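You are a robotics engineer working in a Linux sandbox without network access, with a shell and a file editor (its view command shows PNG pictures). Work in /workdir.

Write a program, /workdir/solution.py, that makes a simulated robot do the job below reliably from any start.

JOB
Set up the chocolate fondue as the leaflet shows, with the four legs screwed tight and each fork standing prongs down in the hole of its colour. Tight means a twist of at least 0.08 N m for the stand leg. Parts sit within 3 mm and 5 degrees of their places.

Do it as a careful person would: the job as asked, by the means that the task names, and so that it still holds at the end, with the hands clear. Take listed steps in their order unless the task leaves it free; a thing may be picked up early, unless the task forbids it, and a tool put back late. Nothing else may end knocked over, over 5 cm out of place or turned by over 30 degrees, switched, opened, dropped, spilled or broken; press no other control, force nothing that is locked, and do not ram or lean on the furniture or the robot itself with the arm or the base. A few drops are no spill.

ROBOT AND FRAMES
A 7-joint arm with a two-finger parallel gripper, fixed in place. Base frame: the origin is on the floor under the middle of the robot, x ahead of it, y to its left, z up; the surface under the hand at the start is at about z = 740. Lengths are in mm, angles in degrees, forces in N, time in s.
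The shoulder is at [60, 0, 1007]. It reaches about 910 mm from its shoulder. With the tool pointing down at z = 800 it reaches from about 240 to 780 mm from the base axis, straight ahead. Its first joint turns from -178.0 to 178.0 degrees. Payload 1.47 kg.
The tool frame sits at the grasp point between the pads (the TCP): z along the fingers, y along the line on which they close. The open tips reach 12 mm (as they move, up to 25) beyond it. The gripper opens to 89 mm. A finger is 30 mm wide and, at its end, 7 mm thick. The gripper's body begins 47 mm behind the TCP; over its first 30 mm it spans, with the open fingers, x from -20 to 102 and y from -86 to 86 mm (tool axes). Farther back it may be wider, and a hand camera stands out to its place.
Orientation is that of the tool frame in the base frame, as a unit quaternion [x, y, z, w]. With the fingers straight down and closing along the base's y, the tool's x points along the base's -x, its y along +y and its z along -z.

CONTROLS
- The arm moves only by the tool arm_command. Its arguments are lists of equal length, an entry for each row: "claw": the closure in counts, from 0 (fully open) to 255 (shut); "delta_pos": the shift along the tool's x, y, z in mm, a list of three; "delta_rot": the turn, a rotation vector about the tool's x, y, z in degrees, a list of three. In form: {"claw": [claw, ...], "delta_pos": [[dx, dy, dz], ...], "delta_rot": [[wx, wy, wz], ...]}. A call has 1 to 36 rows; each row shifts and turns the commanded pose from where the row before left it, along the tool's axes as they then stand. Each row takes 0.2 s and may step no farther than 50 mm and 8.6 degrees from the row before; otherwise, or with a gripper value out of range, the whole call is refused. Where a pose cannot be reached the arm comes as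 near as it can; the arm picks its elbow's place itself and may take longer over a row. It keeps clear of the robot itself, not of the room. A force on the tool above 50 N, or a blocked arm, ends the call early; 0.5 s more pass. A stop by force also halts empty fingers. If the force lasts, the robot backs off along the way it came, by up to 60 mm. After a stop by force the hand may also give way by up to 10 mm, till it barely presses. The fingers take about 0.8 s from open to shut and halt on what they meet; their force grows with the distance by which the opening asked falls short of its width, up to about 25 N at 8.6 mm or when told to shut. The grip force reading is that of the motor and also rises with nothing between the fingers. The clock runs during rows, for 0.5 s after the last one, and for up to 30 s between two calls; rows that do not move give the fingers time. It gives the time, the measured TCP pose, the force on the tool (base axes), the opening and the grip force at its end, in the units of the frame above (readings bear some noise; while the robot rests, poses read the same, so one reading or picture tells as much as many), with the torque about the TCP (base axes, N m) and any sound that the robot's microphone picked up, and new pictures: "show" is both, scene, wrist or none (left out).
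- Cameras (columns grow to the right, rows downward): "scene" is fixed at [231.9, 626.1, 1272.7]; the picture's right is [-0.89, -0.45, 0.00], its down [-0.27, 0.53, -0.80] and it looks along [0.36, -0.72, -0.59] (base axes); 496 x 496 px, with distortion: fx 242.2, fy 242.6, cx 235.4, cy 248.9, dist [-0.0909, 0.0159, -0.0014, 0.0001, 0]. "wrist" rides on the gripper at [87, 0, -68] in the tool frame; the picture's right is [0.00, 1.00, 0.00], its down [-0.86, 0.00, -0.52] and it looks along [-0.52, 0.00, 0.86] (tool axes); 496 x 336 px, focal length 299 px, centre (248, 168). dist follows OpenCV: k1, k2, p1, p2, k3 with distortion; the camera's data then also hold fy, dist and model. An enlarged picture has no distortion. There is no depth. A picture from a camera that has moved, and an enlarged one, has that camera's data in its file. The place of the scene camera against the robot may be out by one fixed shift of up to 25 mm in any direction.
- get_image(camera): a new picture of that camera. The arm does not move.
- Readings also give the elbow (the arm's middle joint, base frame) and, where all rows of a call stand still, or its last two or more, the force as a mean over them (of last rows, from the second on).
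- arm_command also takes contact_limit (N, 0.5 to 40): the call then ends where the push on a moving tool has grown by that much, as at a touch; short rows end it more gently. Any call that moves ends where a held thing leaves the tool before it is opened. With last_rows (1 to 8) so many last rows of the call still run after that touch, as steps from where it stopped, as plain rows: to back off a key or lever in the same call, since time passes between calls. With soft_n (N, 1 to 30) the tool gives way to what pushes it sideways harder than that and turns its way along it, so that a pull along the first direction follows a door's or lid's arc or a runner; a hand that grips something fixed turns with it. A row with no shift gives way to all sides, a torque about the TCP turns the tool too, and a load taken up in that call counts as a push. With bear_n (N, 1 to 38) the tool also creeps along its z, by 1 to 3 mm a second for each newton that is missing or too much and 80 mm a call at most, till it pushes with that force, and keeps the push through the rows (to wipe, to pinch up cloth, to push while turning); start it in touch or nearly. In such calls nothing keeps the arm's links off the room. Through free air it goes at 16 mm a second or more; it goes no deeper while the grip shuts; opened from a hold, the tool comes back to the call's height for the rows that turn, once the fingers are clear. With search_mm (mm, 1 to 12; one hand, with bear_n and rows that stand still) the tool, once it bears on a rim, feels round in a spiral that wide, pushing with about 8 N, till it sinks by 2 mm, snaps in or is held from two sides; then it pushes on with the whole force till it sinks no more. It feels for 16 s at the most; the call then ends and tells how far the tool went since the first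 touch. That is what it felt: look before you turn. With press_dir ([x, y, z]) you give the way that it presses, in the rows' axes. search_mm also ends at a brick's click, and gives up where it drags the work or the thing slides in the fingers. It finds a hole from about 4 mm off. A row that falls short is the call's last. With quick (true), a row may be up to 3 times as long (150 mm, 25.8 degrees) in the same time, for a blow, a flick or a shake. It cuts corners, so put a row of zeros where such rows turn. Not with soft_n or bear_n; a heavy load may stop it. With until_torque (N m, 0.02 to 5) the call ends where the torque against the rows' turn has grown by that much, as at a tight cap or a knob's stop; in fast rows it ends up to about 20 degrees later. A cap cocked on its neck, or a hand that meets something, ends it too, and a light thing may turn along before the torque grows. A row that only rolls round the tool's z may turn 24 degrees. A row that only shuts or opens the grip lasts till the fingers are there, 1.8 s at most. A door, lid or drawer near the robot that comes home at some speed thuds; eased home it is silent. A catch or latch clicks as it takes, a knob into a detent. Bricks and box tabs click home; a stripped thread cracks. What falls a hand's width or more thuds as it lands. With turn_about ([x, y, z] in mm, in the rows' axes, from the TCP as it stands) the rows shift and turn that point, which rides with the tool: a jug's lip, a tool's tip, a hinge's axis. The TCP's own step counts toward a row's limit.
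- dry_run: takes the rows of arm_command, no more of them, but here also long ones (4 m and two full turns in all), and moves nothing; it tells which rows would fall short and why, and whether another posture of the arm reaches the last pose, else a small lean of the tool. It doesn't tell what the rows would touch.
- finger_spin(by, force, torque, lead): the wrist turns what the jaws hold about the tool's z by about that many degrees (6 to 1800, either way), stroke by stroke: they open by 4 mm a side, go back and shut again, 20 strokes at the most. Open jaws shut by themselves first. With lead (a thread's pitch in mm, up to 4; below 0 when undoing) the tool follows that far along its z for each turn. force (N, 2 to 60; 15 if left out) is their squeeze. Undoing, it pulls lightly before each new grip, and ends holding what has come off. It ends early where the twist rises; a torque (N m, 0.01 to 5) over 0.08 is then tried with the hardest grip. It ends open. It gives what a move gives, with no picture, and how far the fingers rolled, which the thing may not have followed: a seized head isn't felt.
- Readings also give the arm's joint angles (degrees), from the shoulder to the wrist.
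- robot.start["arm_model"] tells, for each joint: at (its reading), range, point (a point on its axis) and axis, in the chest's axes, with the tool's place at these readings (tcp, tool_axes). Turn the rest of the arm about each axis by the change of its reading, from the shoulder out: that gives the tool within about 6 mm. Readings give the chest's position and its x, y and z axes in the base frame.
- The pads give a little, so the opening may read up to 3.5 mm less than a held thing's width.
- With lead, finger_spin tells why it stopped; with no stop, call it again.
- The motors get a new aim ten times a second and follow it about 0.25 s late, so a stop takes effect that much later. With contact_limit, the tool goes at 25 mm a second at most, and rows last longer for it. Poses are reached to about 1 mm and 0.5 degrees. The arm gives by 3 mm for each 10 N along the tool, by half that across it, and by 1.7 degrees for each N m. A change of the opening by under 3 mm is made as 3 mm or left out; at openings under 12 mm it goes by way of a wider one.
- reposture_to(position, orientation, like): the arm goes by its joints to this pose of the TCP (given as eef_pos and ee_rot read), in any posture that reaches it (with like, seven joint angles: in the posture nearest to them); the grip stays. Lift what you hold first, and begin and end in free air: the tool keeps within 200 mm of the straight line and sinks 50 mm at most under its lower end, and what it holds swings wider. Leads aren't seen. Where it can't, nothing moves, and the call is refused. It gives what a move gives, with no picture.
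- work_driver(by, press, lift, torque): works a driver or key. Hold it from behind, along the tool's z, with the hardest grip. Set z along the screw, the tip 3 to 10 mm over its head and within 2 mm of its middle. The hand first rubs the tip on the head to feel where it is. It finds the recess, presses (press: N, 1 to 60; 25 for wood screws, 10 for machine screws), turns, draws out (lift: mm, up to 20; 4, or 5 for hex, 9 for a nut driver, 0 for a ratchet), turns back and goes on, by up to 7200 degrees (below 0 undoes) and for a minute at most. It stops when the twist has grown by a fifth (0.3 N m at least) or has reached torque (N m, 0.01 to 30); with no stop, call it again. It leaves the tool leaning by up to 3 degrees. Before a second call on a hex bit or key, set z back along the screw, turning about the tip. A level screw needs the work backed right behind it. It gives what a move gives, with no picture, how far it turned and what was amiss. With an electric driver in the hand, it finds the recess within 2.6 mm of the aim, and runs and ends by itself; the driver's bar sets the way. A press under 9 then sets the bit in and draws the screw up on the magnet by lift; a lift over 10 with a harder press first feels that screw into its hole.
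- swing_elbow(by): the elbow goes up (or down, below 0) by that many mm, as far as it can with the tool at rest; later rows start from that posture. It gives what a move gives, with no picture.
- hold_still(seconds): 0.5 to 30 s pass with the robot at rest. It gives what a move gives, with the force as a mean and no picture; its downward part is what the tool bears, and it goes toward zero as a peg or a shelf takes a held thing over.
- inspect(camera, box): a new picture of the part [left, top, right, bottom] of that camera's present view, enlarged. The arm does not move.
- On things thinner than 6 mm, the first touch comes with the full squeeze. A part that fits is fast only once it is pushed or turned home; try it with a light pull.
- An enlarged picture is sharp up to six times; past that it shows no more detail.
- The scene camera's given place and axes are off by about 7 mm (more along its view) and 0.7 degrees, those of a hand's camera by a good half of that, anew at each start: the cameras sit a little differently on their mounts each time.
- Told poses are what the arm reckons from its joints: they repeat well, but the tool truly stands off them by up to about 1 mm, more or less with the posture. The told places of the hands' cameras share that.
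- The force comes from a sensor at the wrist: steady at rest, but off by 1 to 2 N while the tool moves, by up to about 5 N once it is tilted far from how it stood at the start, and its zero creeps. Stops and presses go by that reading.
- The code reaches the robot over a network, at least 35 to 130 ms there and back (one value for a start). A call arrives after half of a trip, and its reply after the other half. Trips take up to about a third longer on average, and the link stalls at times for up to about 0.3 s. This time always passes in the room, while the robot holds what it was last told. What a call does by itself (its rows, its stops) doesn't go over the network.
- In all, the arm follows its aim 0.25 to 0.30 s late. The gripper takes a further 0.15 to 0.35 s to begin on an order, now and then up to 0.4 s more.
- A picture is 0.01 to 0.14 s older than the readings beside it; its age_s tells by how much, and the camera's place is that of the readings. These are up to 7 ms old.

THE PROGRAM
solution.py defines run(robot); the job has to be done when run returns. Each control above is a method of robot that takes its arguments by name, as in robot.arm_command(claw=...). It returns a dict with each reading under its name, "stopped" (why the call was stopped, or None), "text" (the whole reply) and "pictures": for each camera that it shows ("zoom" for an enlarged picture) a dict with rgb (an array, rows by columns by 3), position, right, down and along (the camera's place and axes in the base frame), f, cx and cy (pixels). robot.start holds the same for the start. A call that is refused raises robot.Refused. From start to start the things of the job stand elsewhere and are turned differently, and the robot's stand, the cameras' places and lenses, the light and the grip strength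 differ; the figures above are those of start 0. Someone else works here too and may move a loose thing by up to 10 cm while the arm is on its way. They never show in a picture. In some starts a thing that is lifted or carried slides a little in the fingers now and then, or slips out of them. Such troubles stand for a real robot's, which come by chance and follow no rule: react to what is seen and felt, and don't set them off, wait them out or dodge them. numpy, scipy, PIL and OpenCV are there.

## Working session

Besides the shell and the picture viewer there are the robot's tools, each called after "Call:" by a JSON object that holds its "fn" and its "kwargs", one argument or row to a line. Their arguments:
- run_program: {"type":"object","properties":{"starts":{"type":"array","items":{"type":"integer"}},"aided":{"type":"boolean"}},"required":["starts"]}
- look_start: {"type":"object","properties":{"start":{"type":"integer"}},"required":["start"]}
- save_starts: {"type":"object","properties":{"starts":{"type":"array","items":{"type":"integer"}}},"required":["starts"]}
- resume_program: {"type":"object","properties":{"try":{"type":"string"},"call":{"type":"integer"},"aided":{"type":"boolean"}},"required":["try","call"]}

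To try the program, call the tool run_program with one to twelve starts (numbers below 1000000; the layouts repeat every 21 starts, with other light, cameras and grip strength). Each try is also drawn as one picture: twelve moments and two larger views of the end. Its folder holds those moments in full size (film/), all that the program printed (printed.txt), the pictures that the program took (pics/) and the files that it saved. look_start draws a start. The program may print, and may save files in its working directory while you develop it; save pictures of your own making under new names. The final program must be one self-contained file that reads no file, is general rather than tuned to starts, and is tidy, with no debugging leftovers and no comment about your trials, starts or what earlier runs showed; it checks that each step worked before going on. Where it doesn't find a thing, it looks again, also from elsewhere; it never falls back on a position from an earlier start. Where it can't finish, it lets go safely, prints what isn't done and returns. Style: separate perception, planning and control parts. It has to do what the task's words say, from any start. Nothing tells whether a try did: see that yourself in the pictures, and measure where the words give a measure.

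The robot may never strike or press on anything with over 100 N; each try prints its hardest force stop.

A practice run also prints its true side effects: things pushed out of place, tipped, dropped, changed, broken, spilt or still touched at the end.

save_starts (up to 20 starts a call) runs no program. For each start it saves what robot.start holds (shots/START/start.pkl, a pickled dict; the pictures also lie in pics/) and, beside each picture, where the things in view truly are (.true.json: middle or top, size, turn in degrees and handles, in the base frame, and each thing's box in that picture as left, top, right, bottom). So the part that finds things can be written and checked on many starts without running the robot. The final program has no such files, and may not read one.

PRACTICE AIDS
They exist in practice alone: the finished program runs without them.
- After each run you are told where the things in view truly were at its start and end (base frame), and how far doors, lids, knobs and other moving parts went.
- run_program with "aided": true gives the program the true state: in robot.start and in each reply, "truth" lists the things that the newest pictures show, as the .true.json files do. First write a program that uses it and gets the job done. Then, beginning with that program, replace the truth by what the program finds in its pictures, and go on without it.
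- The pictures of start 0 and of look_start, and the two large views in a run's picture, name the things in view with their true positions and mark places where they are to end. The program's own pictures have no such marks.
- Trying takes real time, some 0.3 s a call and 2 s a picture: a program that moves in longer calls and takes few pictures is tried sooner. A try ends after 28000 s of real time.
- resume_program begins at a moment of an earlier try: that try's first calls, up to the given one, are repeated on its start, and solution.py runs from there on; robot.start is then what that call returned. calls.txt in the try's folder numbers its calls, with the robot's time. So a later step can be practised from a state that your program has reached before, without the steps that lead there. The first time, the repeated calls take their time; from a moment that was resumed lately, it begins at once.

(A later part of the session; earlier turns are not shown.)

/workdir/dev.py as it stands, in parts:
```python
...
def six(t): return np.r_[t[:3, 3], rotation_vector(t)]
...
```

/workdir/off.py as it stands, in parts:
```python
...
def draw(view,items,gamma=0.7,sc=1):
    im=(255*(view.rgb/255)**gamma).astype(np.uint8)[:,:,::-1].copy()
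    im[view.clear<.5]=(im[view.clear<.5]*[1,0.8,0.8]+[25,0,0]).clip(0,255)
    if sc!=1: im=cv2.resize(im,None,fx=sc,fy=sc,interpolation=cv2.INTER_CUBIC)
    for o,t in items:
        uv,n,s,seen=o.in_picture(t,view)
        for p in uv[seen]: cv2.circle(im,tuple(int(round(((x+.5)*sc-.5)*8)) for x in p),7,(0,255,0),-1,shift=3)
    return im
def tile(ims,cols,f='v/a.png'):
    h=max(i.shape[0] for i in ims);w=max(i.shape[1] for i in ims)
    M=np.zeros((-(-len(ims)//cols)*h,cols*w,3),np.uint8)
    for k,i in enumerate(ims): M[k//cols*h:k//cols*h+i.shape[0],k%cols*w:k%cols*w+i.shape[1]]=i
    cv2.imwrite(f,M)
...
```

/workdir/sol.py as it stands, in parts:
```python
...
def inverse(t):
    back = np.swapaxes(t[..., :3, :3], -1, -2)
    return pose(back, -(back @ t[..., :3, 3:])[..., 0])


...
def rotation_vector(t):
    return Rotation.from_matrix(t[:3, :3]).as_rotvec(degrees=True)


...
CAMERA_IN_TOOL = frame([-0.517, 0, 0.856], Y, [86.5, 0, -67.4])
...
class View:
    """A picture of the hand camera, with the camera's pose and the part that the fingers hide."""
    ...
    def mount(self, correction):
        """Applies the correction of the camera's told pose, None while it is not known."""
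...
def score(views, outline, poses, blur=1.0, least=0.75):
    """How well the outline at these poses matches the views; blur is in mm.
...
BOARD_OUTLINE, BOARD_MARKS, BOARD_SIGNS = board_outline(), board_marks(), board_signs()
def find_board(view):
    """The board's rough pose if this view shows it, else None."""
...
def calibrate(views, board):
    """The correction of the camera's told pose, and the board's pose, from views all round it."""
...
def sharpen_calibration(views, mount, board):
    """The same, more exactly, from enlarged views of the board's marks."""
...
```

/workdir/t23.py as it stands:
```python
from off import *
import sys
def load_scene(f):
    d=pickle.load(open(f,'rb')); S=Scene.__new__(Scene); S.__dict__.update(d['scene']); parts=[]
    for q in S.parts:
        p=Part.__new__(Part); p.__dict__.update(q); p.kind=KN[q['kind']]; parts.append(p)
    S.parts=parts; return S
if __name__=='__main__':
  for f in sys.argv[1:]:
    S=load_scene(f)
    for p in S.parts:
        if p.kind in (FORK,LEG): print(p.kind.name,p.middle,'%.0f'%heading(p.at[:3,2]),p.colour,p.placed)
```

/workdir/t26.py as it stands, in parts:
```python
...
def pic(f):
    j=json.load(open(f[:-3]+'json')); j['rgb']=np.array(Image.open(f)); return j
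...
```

View /workdir/v/a.png

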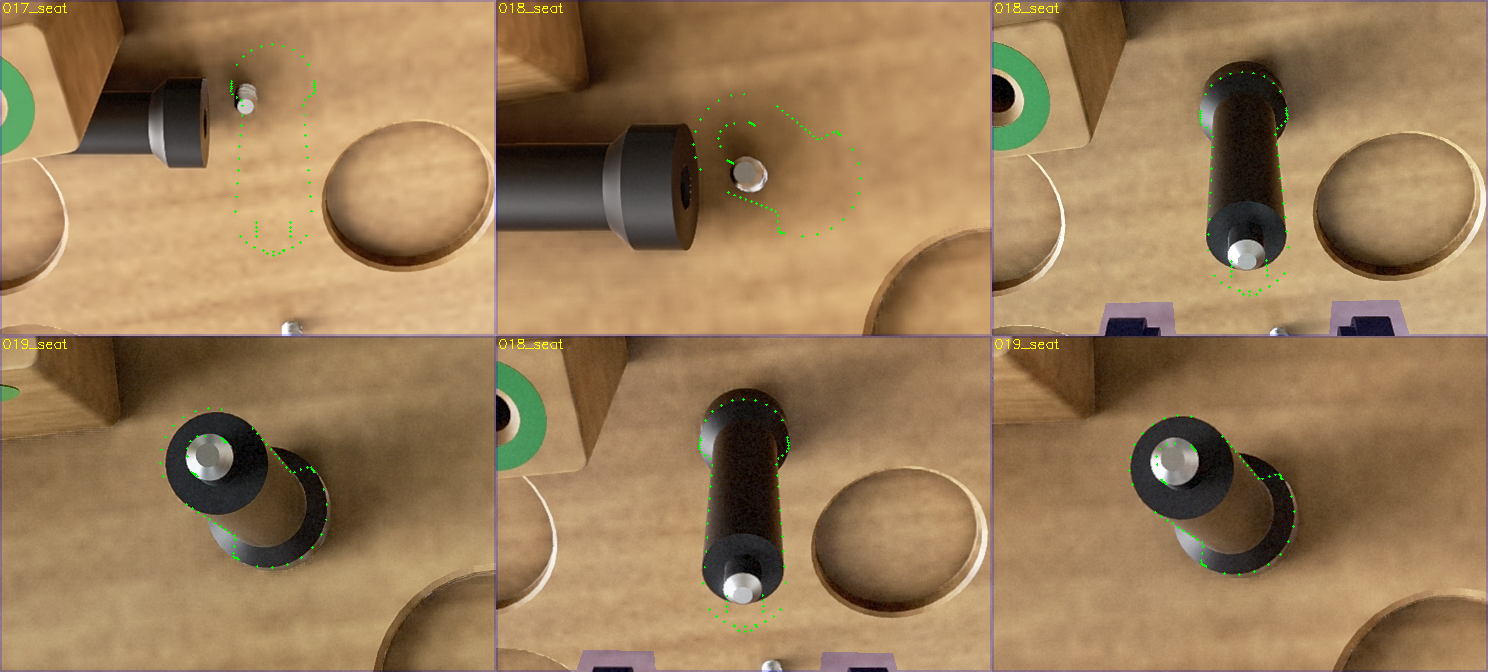

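```bash
cd /workdir && cat > t30.py <<'EOF'
# replay the calibration of a run
from t26 import *
def mkview(f,m,opening=88.9):
    v=View(pic(f),m,np.eye(4),opening); v.tool=v.told@inverse(CAMERA_IN_TOOL); v.mount(m); v.n=int(os.path.basename(f)[:3]); return v
def start_views(d):
    Zs=sorted(glob.glob(d+'/pics/*_zoom.png'))[:7]; zs=[int(os.path.basename(f)[:3]) for f in Zs]
    W=[mkview(f,None) for f in sorted(glob.glob(d+'/pics/*_wrist.png')) if int(os.path.basename(f)[:3])<zs[4]]
    sweep=W[-8:]; wide=W[-11:-8]; seek=W[-12]
    return seek,wide,sweep,[mkview(f,None) for f in Zs]
if __name__=='__main__':
  for d in sys.argv[1:]:
    seek,wide,sweep,en=start_views('runs/'+d); b=find_board(seek); six=lambda t:np.r_[t[:3,3],rotation_vector(t)]
    m,b=calibrate(wide+sweep[1:3],b); print(d,'rough',six(m),six(b))
    for v in wide+sweep+en: v.mount(m)
    print('  ',[round(float(score([v],BOARD_MARKS,b,1.0,least=0)),2) for v in en])
    m,b=sharpen_calibration(en,m,b); print('  fine',six(m),six(b))
    for v in wide+sweep+en: v.mount(m)
    print('  ',[round(float(score([v],BOARD_MARKS,b,.5,least=0)),2) for v in en],[round(float(score([v],BOARD_SIGNS,b,1,least=0)),2) for v in wide],flush=True)
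    if len(sys.argv)==2: tile([draw(v,[(BOARD_MARKS,b)]) for v in en+wide[:2]],3)
EOF
python3 t30.py 018_start105 018_start107 018_start110 018_start111 018_start117 018_start121 018_start122 > /tmp/a.txt & python3 t30.py 018_start106; wait; cat /tmp/a.txt
```

```text
018_start106 rough [ 4.45 -7.16  3.7  -0.24 -0.93 -0.03] [538.66 347.59 741.62   0.     0.    45.22]
   [0.68, 0.34, 0.61, 0.21, 0.35, 0.31, 0.24]
  fine [ 3.79 -8.38  8.9  -0.48 -0.74 -0.14] [538.5  346.94 738.63   0.     0.    45.15]
   [0.8, 0.34, 0.58, 0.27, 0.4, 0.39, 0.16] [0.39, 0.43, 0.4]
018_start105 rough [-2.56 -3.22  3.89 -0.09  0.02  0.11] [634.21 -19.98 740.31   0.     0.     0.09]
   [0.78, 0.85, 0.77, 0.86, 0.33, 0.47, 0.43]
  fine [-2.19 -2.93  2.46 -0.06 -0.04  0.48] [634.35 -19.98 741.12   0.     0.    -0.27]
   [0.84, 0.89, 0.86, 0.88, 0.47, 0.51, 0.51] [0.57, 0.57, 0.57]
018_start107 rough [-1.93 -1.48  4.29  0.41  0.45 -0.12] [653.95  32.38 740.62   0.     0.    -0.56]
   [0.72, 0.38, 0.76, 0.54, 0.41, 0.42, 0.33]
  fine [ 0.75 -1.98  7.27  0.37 -0.01  0.19] [654.19  31.79 739.68   0.     0.    -0.79]
   [0.87, 0.86, 0.86, 0.82, 0.54, 0.51, 0.51] [0.56, 0.55, 0.55]
018_start110 rough [-1.97 -0.02 -2.27  0.19  0.07 -0.32] [416.31 506.94 741.13   0.     0.    43.79]
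   [0.77, 0.8, 0.76, 0.75, 0.42, 0.41, 0.4]
  fine [-2.62 -0.72 -1.96  0.08  0.16 -0.52] [416.44 506.99 739.37   0.     0.    43.96]
   [0.85, 0.83, 0.86, 0.83, 0.51, 0.55, 0.45] [0.54, 0.58, 0.58]
018_start111 rough [ 4.87  4.74 -3.53 -0.12 -0.29 -0.01] [463.17 435.01 739.6    0.     0.    45.03]
   [0.78, 0.84, 0.79, 0.85, 0.47, 0.48, 0.47]
  fine [ 5.09  4.07 -3.48 -0.22 -0.32  0.23] [463.15 435.03 738.86   0.     0.    44.78]
   [0.87, 0.88, 0.87, 0.88, 0.48, 0.5, 0.55] [0.56, 0.57, 0.57]
018_start117 rough [ 4.1  -4.04  5.92  0.29 -0.73  0.61] [633.54 -19.38 740.49   0.     0.    -0.18]
   [0.42, 0.36, 0.44, 0.73, 0.26, 0.44, 0.39]
  fine [-1.77 -4.24  8.94  0.43  0.26  0.72] [633.03 -18.88 739.25   0.     0.    -0.39]
   [0.32, 0.37, 0.85, 0.89, 0.33, 0.47, 0.29] [0.44, 0.35, 0.55]
018_start121 rough [-1.11  2.01 -0.95 -0.15 -0.05  0.32] [522.45 386.65 739.78   0.     0.    46.31]
   [0.78, 0.82, 0.78, 0.83, 0.45, 0.47, 0.4]
  fine [-1.6   2.06 -1.71 -0.15  0.03  0.51] [522.53 386.73 739.57   0.     0.    46.11]
   [0.87, 0.88, 0.88, 0.87, 0.54, 0.51, 0.47] [0.59, 0.59, 0.6]
018_start122 rough [ 0.67 -0.06  2.38  0.11 -0.14 -0.06] [651.69 -26.83 740.33   0.     0.    -0.39]
   [0.75, 0.81, 0.78, 0.8, 0.57, 0.44, 0.31]
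  fine [ 1.42 -0.01  2.31  0.12 -0.25 -0.4 ] [651.69 -26.83 739.52   0.     0.    -0.07]
   [0.85, 0.83, 0.86, 0.83, 0.64, 0.46, 0.42] [0.59, 0.6, 0.59]
```

View /workdir/v/a.png

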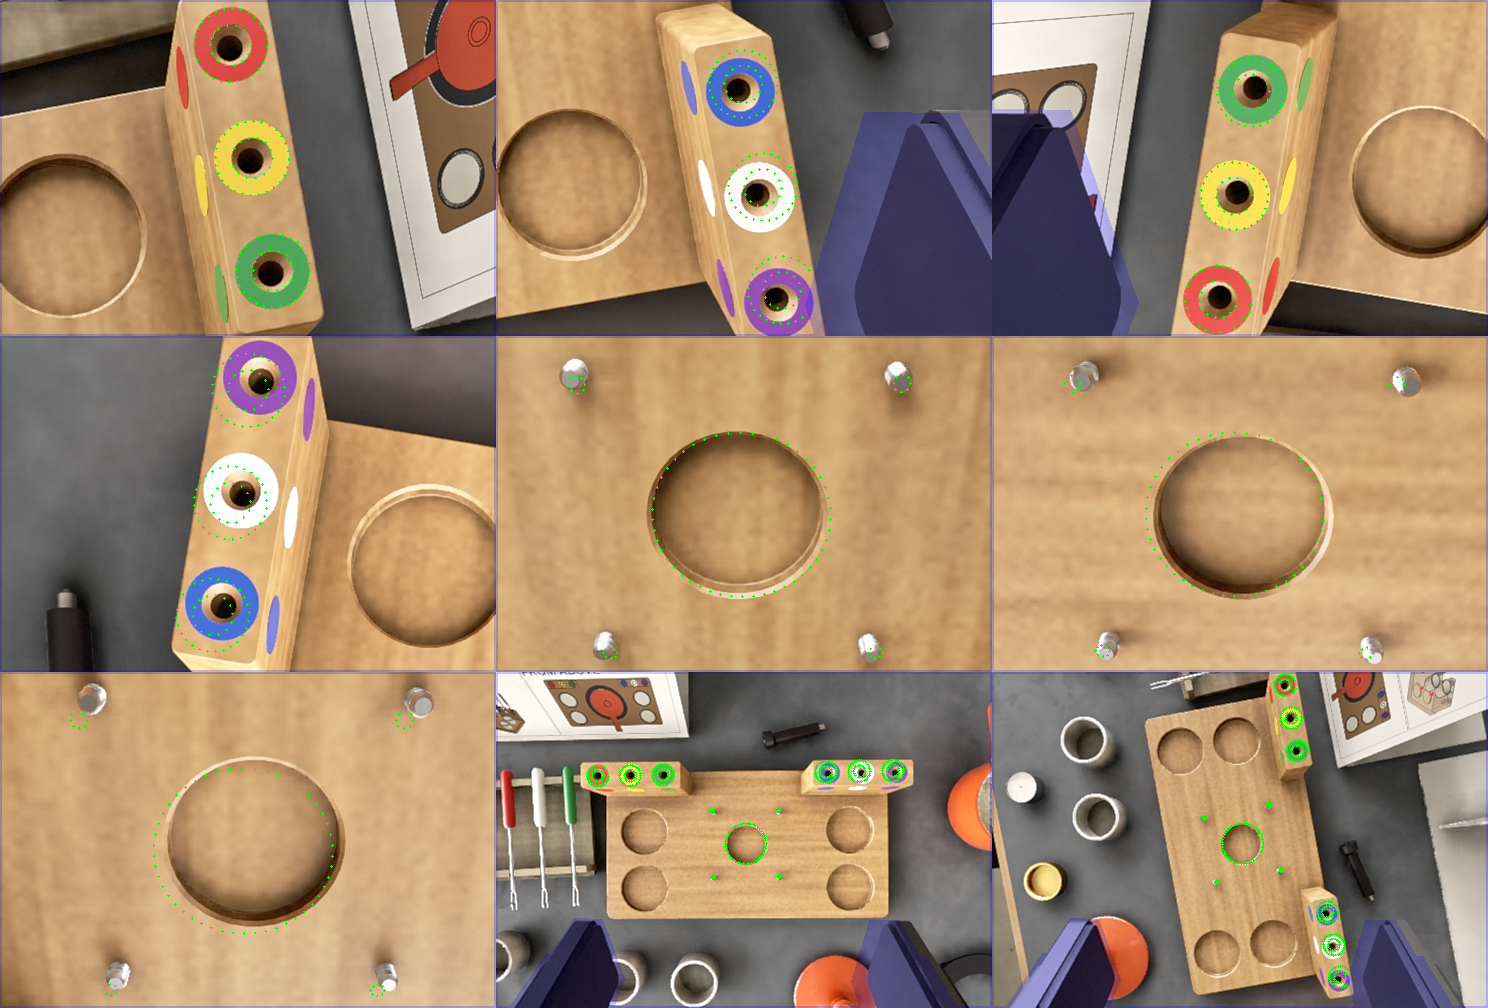

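```bash
cd /workdir && ls && wc -l src/*.py
```

```text
build.py
cal.pkl
cal0.py
cal007.npy
cal7.pkl
dev.py
dimfit.py
e1.py
e2.py
e3.py
e4.py
e5.py
e6.py
ed.py
f0.bak
found0.pkl
found1.pkl
found10.pkl
gv.py
kin.py
kin0.py
ksim.py
lay.py
lg.sh
lib0.py
meas.py
mont.py
mos.py
off.py
par.sh
pics
runs
sheet.py
shots
sol.py
solution.py
src
start0
sv.py
t1.py
t10.py
t11.py
t12.py
t13.py
t14.py
t15.py
t16.py
t17.py
t18.py
t19.py
t2.py
t20.py
t21.py
t22.py
t23.py
t24.py
t25.py
t26.py
t27.py
t28.py
t29.py
t3.py
t30.py
t4.py
t5.py
t6.py
t7.py
t8.py
t9.py
tr.sh
v
   132 src/00_base.py
    58 src/10_dims.py
   289 src/20_vision.py
   304 src/22_parts.py
   267 src/25_board.py
   101 src/30_kin.py
   170 src/35_plan.py
   244 src/37_grasp.py
   114 src/38_seats.py
   129 src/40_arm.py
   192 src/45_eyes.py
   137 src/50_hands.py
   100 src/60_job.py
  2237 total
```

```bash
cd /workdir && cat src/00_base.py src/10_dims.py src/20_vision.py
```

```text
"""Sets up the chocolate fondue: legs, holder, tea light, ring, pot, lid, dishes, forks.

Lengths are in mm and angles in degrees. A pose is a 4 x 4 matrix. A part's frame has its origin
in the middle of its underside (a fork's at the prong tips) and z along its axis. The board's
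frame has x toward the fork blocks and y to the left.
"""
import heapq
import itertools
from dataclasses import dataclass, field, replace

import cv2
import numpy as np
from scipy.optimize import least_squares, linear_sum_assignment
from scipy.spatial import cKDTree
from scipy.spatial.transform import Rotation

# ======================================================================================
# Geometry
# ======================================================================================

X, Y, Z = np.eye(3)


def unit(v):
    v = np.asarray(v, float)
    return v / np.maximum(np.linalg.norm(v, axis=-1, keepdims=True), 1e-9)


def dot(a, b):
    return np.sum(a * b, axis=-1)


def pose(rotation=np.eye(3), position=np.zeros(3)):
    """A pose, or an array of poses, from rotation matrices and positions."""
    rotation, position = np.asarray(rotation, float), np.asarray(position, float)
    result = np.zeros(np.broadcast_shapes(rotation.shape[:-2], position.shape[:-1]) + (4, 4))
    result[..., :3, :3], result[..., :3, 3], result[..., 3, 3] = rotation, position, 1
    return result


def shift(x=0.0, y=0.0, z=0.0):
    return pose(position=np.stack(np.broadcast_arrays(x, y, z), -1))


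def turn(axis, angle):
    vector = np.multiply.outer(angle, axis)
    matrices = Rotation.from_rotvec(vector.reshape(-1, 3), degrees=True).as_matrix()
    return pose(matrices.reshape(vector.shape + (3,)))


def inverse(t):
    back = np.swapaxes(t[..., :3, :3], -1, -2)
    return pose(back, -(back @ t[..., :3, 3:])[..., 0])


def apply(t, points):
    moved = np.asarray(points, float) @ np.swapaxes(t[..., :3, :3], -1, -2)
    return moved + (t[:3, 3] if t.ndim == 2 else t[..., None, :3, 3])


def frame(z, x, position=np.zeros(3)):
    """The pose with this z axis whose x axis is as near to x as it can be."""
    z = unit(z)
    x = unit(x - z * dot(x, z))
    return pose(np.column_stack([x, np.cross(z, x), z]), position)


def nudge(six):
    """The pose given by three shifts and a rotation vector."""
    return pose(Rotation.from_rotvec(six[3:], degrees=True).as_matrix(), six[:3])


def rotation_vector(t):
    return Rotation.from_matrix(t[:3, :3]).as_rotvec(degrees=True)


def heading(v):
    return np.degrees(np.arctan2(v[1], v[0]))


def direction(angle):
    return np.stack([np.cos(np.radians(angle)), np.sin(np.radians(angle)), 0 * angle], -1)


def angle_between(a, b):
    return np.degrees(np.arccos(np.clip(dot(unit(a), unit(b)), -1, 1)))


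def wrap(angle, period=360):
    return (angle + period / 2) % period - period / 2


def distance(a, b):
    """The level distance between the origins of two poses."""
    return np.linalg.norm(a[..., :2, 3] - b[..., :2, 3], axis=-1)


def blend(a, b, share):
    """The pose that lies this share of the way from a to b."""
    rotation = a @ nudge(np.r_[0, 0, 0, share * rotation_vector(inverse(a) @ b)])
    return pose(rotation[:3, :3], a[:3, 3] + share * (b[:3, 3] - a[:3, 3]))


def steps(a, b, length, angle):
    """Poses from a (left out) to b, no farther apart than this length and angle."""
    count = max(np.linalg.norm(b[:3, 3] - a[:3, 3]) / length,
                np.linalg.norm(rotation_vector(inverse(a) @ b)) / angle, 1)
    count = int(np.ceil(count))
    return [blend(a, b, (i + 1) / count) for i in range(count)]


def grid(*axes):
    return [a.ravel() for a in np.meshgrid(*axes, indexing="ij")]


def span(limit, step):
    """Values from -limit to limit, zero among them."""
    count = int(limit / step)
    return step * np.arange(-count, count + 1.0)


class Trouble(Exception):
    """A step did not go as planned."""


class Missing(Trouble):
    """A part is not where it was last seen."""

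    def __init__(self, part):
        super().__init__(f"the {part.kind.name} is not where it was")
        self.part = part


# ======================================================================================
# Dimensions of the hand and of the parts
# ======================================================================================

TABLE = 740.0
FULL_OPENING = 88.9
RELEASE = 9.0           # how much wider than a part the fingers open to let it go
CAMERA_IN_TOOL = frame([-0.517, 0, 0.856], Y, [86.5, 0, -67.4])

BOARD_HALF = (90.0, 172.0)
BOARD_TOP = 22.0
BLOCK_TOP = 84.0
BLOCK_X, BLOCK_Y = (60.5, 86.5), (67.0, 169.0)
STUDS = [(40.0, 40.0), (40.0, -40.0), (-40.0, 40.0), (-40.0, -40.0)]
STUD_TOP = 30.0
DISH_SEATS = [(17.7, 126.7), (17.7, -126.7), (-52.5, 126.7), (-52.5, -126.7)]
HOLES = [(73.5, side * y) for side in (1, -1) for y in (84.2, 118.3, 152.4)]

MAT_END = -450.0

LEG_SHOULDER = 70.0
FORK_LENGTH = 170.0
FORK_REST_HEIGHT = 24.0
SOCKET_RADIUS = 56.6


def tip_depth(opening):
    """How far the finger tips reach beyond the TCP: they swing forward as they close."""
    return np.sqrt(55.0 ** 2 - (35.5 - (FULL_OPENING - opening) / 2) ** 2) - 30.0


def finger_boxes(opening):
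    """The fingers as boxes (low corner, high corner) in the tool frame."""
    y, tip = opening / 2, tip_depth(opening)
    swing = 0.13 * opening
    one = np.array([[[-15, y, tip - 40], [15, y + 7, tip]],
                    [[-8, y, tip - 42], [8, y + 14, tip - 8]],
                    [[-14, y - 1, tip - 53], [14, y + 17, tip - 40]],
                    [[-14, y * 0.6, tip - 72], [14, y + 27, tip - 50]],
                    [[-8, y * 0.6, tip - 76 - swing], [8, y + 53 - swing, tip - 55]]])
    other = one.copy()
    other[:, :, 1] = -one[:, ::-1, 1]
    return np.concatenate([one, other])


BODY_BOXES = np.array([[[-22, -52, -80], [25, 52, -47]],
                       [[-30, -52, -120], [31, 52, -80]],
                       [[-38, -48, -185], [38, 48, -120]],
                       [[-57, -18, -122], [-30, 18, -81]],
                       [[30, -8, -128], [80, 8, -88]],
                       [[72, -22, -102], [103, 22, -64]]], float)


def corners(boxes):
    pick = np.array(list(itertools.product((0, 1), repeat=3)))
    return boxes[:, pick, np.arange(3)]


# ======================================================================================
# Perception: pictures, outlines and how they are matched
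# ======================================================================================


def sample(image, uv):
    """The image's values at these (fractional) pixels."""
    flat = np.nan_to_num(uv).reshape(-1, 2).astype(np.float32)
    width = 4096
    padded = np.zeros((-(-len(flat) // width) * width, 2), np.float32)
    padded[:len(flat)] = flat
    values = cv2.remap(image, padded.reshape(-1, width, 2), None, cv2.INTER_LINEAR)
    return values.reshape((-1,) + image.shape[2:])[:len(flat)].reshape(uv.shape[:-1] + image.shape[2:])


def edge_field(tone, blur):
    """The cosine and sine of twice the direction in which the colour changes at sharp edges.

    The size is near 1 at any clear edge, and near 0 on plain surfaces and in soft shadows.
    """
    detail = cv2.GaussianBlur(tone, (0, 0), blur) - cv2.GaussianBlur(tone, (0, 0), 2.5 * blur)
    gx = cv2.Sobel(detail, cv2.CV_32F, 1, 0) * blur / 8
    gy = cv2.Sobel(detail, cv2.CV_32F, 0, 1) * blur / 8
    xx, yy, xy = (gx * gx).mean(2), (gy * gy).mean(2), (gx * gy).mean(2)
    nearby = cv2.dilate(xx + yy, np.ones((2 * round(1.5 * blur) + 1,) * 2))
    return np.dstack([xx - yy, 2 * xy]) / (0.7 * (xx + yy) + 0.3 * nearby + (0.02 / blur ** 0.7) ** 2)[..., None]


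class View:
    """A picture of the hand camera, with the camera's pose and the part that the fingers hide."""

    def __init__(self, picture, mount, tool, opening):
        self.rgb = np.asarray(picture["rgb"])[..., :3].astype(np.float32)
        self.tone = np.log(self.rgb + 10)
        axes = np.column_stack([picture[k] for k in ("right", "down", "along")])
        self.told = pose(Rotation.from_matrix(axes).as_matrix(), picture["position"])
        self.f, self.centre = picture["f"], np.array([picture["cx"], picture["cy"]]) - 0.5
        self.tool, self.opening = tool, opening
        self.fields = {}
        self.mount(mount)

    def mount(self, correction):
        """Applies the correction of the camera's told pose, None while it is not known."""
        self.camera = self.told if correction is None else self.told @ correction
        self.eye = self.camera[:3, 3]
        margin = 5.0 if correction is None else 1.2
        self.clear = np.zeros(self.rgb.shape[:2], np.float32)
        self.clear[2:-2, 2:-2] = 1
        for box in corners(finger_boxes(self.opening) + [[-margin], [margin]]):
            self.hide(apply(self.tool, box))

    def hide(self, points):
        """Leaves out of all matching what lies behind a convex thing with these points."""
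        points = points[self.depth(points) > 15]
        if len(points) > 3:
            cv2.fillConvexPoly(self.clear, cv2.convexHull(self.project(points).astype(np.int32)), 0)

    def depth(self, points):
        return (points - self.eye) @ self.camera[:3, 2]

    def project(self, points):
        local = (points - self.eye) @ self.camera[:3, :3]
        return local[..., :2] / np.maximum(local[..., 2:], 1e-3) * self.f + self.centre

    def ground(self, uv, height):
        """The points at this height that these pixels show."""
        uv = np.asarray(uv, float)
        rays = np.concatenate([(uv - self.centre) / self.f, np.ones_like(uv[..., :1])], -1)
        rays = rays @ self.camera[:3, :3].T
        return self.eye + rays * (height - self.eye[2]) / np.minimum(rays[..., 2:], -0.3)

    def sees(self, uv):
        return sample(self.clear, uv) > 0.99

    def field(self, blur):
        blur = round(max(blur, 1.0) * 2) / 2
        if blur not in self.fields:
            self.fields[blur] = edge_field(self.tone, blur)
        return self.fields[blur]

    def colours(self, points):
        uv = self.project(points)
        return sample(self.rgb, uv)[self.sees(uv)]


class Outline:
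    """The edges by which a thing shows in a picture, in its own frame.

    A row holds a point on an axis, the axis, a radius, an angle round the axis, a kind and a
    taper. Rims and lines are fixed on the thing; sides and ends make up the silhouette of a round
    body and depend on where it is seen from.
    """

    RIM, SIDE, TOP, BOTTOM, LINE = range(5)

    def __init__(self):
        self.rows = np.zeros((0, 13))

    def _add(self, kind, at, heights, radii, angles, taper=0.0):
        heights, radii, angles, kind, taper = (a.ravel() for a in np.broadcast_arrays(heights, radii, angles, kind, taper))
        centres = apply(at, np.outer(heights, Z))
        axes = np.tile(np.r_[at[:3, 2], at[:3, 0]], (len(heights), 1))
        rows = np.column_stack([centres, axes, radii, np.radians(angles), kind, taper])
        self.rows = np.vstack([self.rows, rows])
        return self

    def rim(self, height, radius, count=36, at=np.eye(4)):
        return self._add(self.RIM, at, height, radius, np.arange(count) * 360 / count)

    def sides(self, heights, radii, count=12, at=np.eye(4)):
        radii = np.broadcast_to(radii, 2)
        return self._add(self.SIDE, at, np.linspace(*heights, count)[:, None], np.linspace(*radii, count)[:, None],
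                         [0, 180], np.diff(radii) / np.diff(heights))

    def end(self, height, radius, top, count=7, at=np.eye(4), angles=(30, 150)):
        return self._add(self.TOP if top else self.BOTTOM, at, height, radius, np.linspace(*angles, count))

    def line(self, a, b, count):
        a, b = np.asarray(a, float), np.asarray(b, float)
        at = frame(b - a, np.cross(b - a, [0.1, 0.2, 1.0]), a)
        return self._add(self.LINE, at, np.linalg.norm(b - a) * (np.arange(count) + 0.5) / count, 0, 0)

    def edges(self, poses, eye):
        """Points and tangents of the edges, and which of them can show."""
        rotation = np.swapaxes(poses[..., :3, :3], -1, -2)
        centre = self.rows[:, :3] @ rotation + poses[..., None, :3, 3]
        axis, fixed = self.rows[:, 3:6] @ rotation, self.rows[:, 6:9] @ rotation
        radius, angle, kind, taper = self.rows[:, 9:].T
        sight = centre - eye
        along = dot(sight, axis)
        across = sight - axis * along[..., None]
        lean = np.minimum(radius / np.maximum(np.linalg.norm(across, axis=-1), 1e-6), 1)
        sign = (kind == self.TOP) * 1.0 - (kind == self.BOTTOM)
        side, rim = kind == self.SIDE, kind == self.RIM
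        toward = np.where(rim[:, None], fixed, -unit(across))
        share = np.where(side, lean, np.sin(angle) * np.where(sign == 0, 1, sign * np.sign(along)))
        sideways = np.where(side, np.sqrt(1 - lean ** 2), 1) * np.cos(angle)
        radial = toward * share[..., None] + np.cross(toward, axis) * sideways[..., None]
        tangent = np.where((side | (kind == self.LINE))[:, None], axis + taper[:, None] * radial, np.cross(axis, radial))
        shows = ~((side | (sign * along > 0)) & (lean > 0.6))
        return centre + radial * radius[:, None], tangent, shows

    def in_picture(self, poses, view):
        """Pixels and normals of the edges, their mm per pixel, and which are in view."""
        points, tangents, shows = self.edges(poses, view.eye)
        uv = view.project(points)
        normals = unit((view.project(points + 0.1 * tangents) - uv)[..., ::-1] * [1, -1])
        return uv, normals, view.depth(points) / view.f, shows & view.sees(uv)


def doubled(normals):
    """Normals of edges, in the form that an edge field has."""
    nx, ny = normals[..., 0], normals[..., 1]
    return np.stack([nx * nx - ny * ny, 2 * nx * ny], -1)


def score(views, outline, poses, blur=1.0, least=0.75):
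    """How well the outline at these poses matches the views; blur is in mm.

    An outline of which less than the share `least` is in view is marked down.
    """
    if poses.ndim == 3 and len(poses) > 2000:
        return np.concatenate([score(views, outline, poses[i:i + 2000], blur, least)
                               for i in range(0, len(poses), 2000)])
    total, count = 0.0, 0.0
    for view in views:
        uv, normals, scale, seen = outline.in_picture(poses, view)
        values = sample(view.field(min(blur / max(np.median(scale), 0.05), 8)), uv)
        total = total + np.sum(dot(values, doubled(normals)) * seen, -1)
        count = count + seen.sum(-1)
    return total / np.maximum(count, max(least * len(outline.rows), 1))


def nearest_edges(view, outline, at, reach):
    """For each point of the outline, the best edge in the picture within reach (mm) of it."""
    uv, normals, scale, seen = outline.in_picture(at, view)
    reach = np.maximum(reach / np.maximum(scale, 0.02), 2.0)
    offsets = np.linspace(-1, 1, 33)
    line = uv[:, None] + normals[:, None] * (reach[:, None] * offsets)[..., None]
    tangents = normals[:, None, ::-1] * [1, -1]
    step = normals[:, None] * np.maximum(reach / 10, 0.8)[:, None, None]
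    change = np.mean([sample(view.tone, line + k * tangents + step) - sample(view.tone, line + k * tangents - step)
                      for k in (-2, -1, 0, 1, 2)], axis=0)
    strength = np.sqrt(np.mean(change ** 2, -1))
    peak = (strength[:, 1:-1] >= strength[:, :-2]) & (strength[:, 1:-1] > strength[:, 2:])
    merit = peak * np.sqrt(np.maximum(strength[:, 1:-1], 0)) * np.exp(-offsets[1:-1] ** 2)
    best, index = merit.argmax(1) + 1, np.arange(len(uv))
    before, top, after = (strength[index, best + k] for k in (-1, 0, 1))
    fraction = np.clip(0.5 * (before - after) / np.minimum(before - 2 * top + after, -1e-6), -0.5, 0.5)
    found = uv + normals * (reach * (offsets[best] + fraction / 16))[:, None]
    usable = seen & (merit.max(1) > 0) & view.sees(line[:, 0]) & view.sees(line[:, -1])
    return found, normals, scale, usable * np.clip(top / 0.2, 0, 1)


def refine(views, outline, place, spread, reaches):
    """The parameters for which the outline at place(parameters, view) lies on the views' edges.

    spread tells how far from zero each parameter is expected to be; 0 keeps it there.
    """
    spread = np.asarray(spread, float)
    free = spread > 0

    def expand(scaled):
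        parameters = np.zeros(len(spread))
        parameters[free] = scaled * spread[free]
        return parameters

    def residuals(scaled, matches, width):
        parts = []
        for view, (found, normals, scale, weight) in zip(views, matches):
            points = outline.edges(place(expand(scaled), view), view.eye)[0]
            miss = dot(view.project(points) - found, normals) * scale / width
            parts.append(np.sqrt(weight * np.log1p(miss ** 2)) * np.sign(miss))
        return np.concatenate(parts + [scaled])

    scaled = np.zeros(free.sum())
    for reach in reaches:
        matches = [nearest_edges(v, outline, place(expand(scaled), v), reach) for v in views]
        scaled = least_squares(residuals, scaled, args=(matches, reach / 4), max_nfev=8).x
    return expand(scaled)


def fit(views, outline, start, spread, axes=None, reaches=(3, 2, 1.2, 0.8)):
    """The pose near start at which the outline fits best.

    spread is given along and about the axes of the pose `axes`: the room's, at the thing's
    origin, unless given.
    """
    axes = pose(position=start[:3, 3]) if axes is None else axes
    rest = inverse(axes) @ start
    return axes @ nudge(refine(views, outline, lambda p, _: axes @ nudge(p) @ rest, spread, reaches)) @ rest


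def around(start, along, across, yaws=(0,), pivot=np.zeros(3)):
    """Poses near start: shifted along and across its axis on the level, and turned about the pivot."""
    dx, dy, yaw = grid(along, across, yaws)
    centre = pose(position=apply(start, pivot)) @ turn(Z, heading(start[:3, 2]))
    return centre @ shift(dx, dy) @ turn(Z, yaw) @ inverse(centre) @ start


def best_of(views, outline, poses, blur=1.5):
    return poses[np.argmax(score(views, outline, poses, blur))]


class TopView:
    """A view redrawn as seen from straight above, true to scale in the plane at one height."""

    def __init__(self, view, height, cell):
        rows, columns = view.rgb.shape[:2]
        seen = view.ground([[0, 0], [columns, 0], [0, rows], [columns, rows]], height)[:, :2]
        low, high = np.clip([seen.min(0) - 20, seen.max(0) + 20], view.eye[:2] - 500, view.eye[:2] + 500)
        self.x, self.y = np.meshgrid(*(np.arange(a, b + 8 * cell, cell) for a, b in zip(low, high)))
        uv = view.project(np.dstack([self.x, self.y, np.full_like(self.x, height)]))
        valid = cv2.erode(view.sees(uv).astype(np.float32), np.ones((5, 5)))
        self.cell, self.rgb = cell, sample(view.rgb, uv)
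        self.edges = edge_field(np.log(self.rgb + 10), 1.0) * valid[..., None]

    def gather(self, image, points, weights=1.0):
        """For each cell, the weighted mean of the image at these points round it."""
        cells = np.round(points[:, :2] / self.cell).astype(int)
        low, high = np.minimum(cells.min(0), 0), np.maximum(cells.max(0), 0)
        kernel = np.zeros((high - low + 1)[::-1], np.float32)
        np.add.at(kernel, tuple((cells - low).T[::-1]), weights / len(cells))
        return cv2.filter2D(image, -1, kernel, anchor=tuple(map(int, -low)), borderType=cv2.BORDER_CONSTANT)


def scan(view, outline, patches, rest, height, yaws, threshold, cell=1.8):
    """Poses at which a thing with this outline and these colour patches may lie, the best first.

    rest is its pose when it is at the room's x = y = 0 and not turned, height that of its edges.
    """
    top = TopView(view, height, cell)
    centred = shift(*-apply(rest, outline.rows[:, :3].mean(0))[:2]) @ rest
    masks = [test(top.rgb).astype(np.float32) for _, test in patches]
    best, best_yaw = np.full(top.x.shape, -1.0), np.zeros(top.x.shape)
    for yaw in yaws:
        at = turn(Z, yaw) @ centred
        points, tangents, _ = outline.edges(at, 1e5 * Z)
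        level = np.abs(points[:, 2] - height) < 10
        weights = doubled(unit(np.cross(tangents[level], Z)))
        match = sum(top.gather(top.edges[..., i], points[level], weights[:, i]) for i in (0, 1))
        for mask, (spots, _) in zip(masks, patches):
            match *= np.minimum(top.gather(mask, apply(at, spots)) / 0.7, 1)
        best_yaw[match > best] = yaw
        best = np.maximum(best, match)
    peaks = np.argwhere((best > threshold) & (best >= cv2.dilate(best, np.ones((13, 13)))))
    peaks = sorted(map(tuple, peaks), key=lambda p: -best[p])
    return [shift(top.x[p], top.y[p]) @ turn(Z, best_yaw[p]) @ centred for p in peaks]
```

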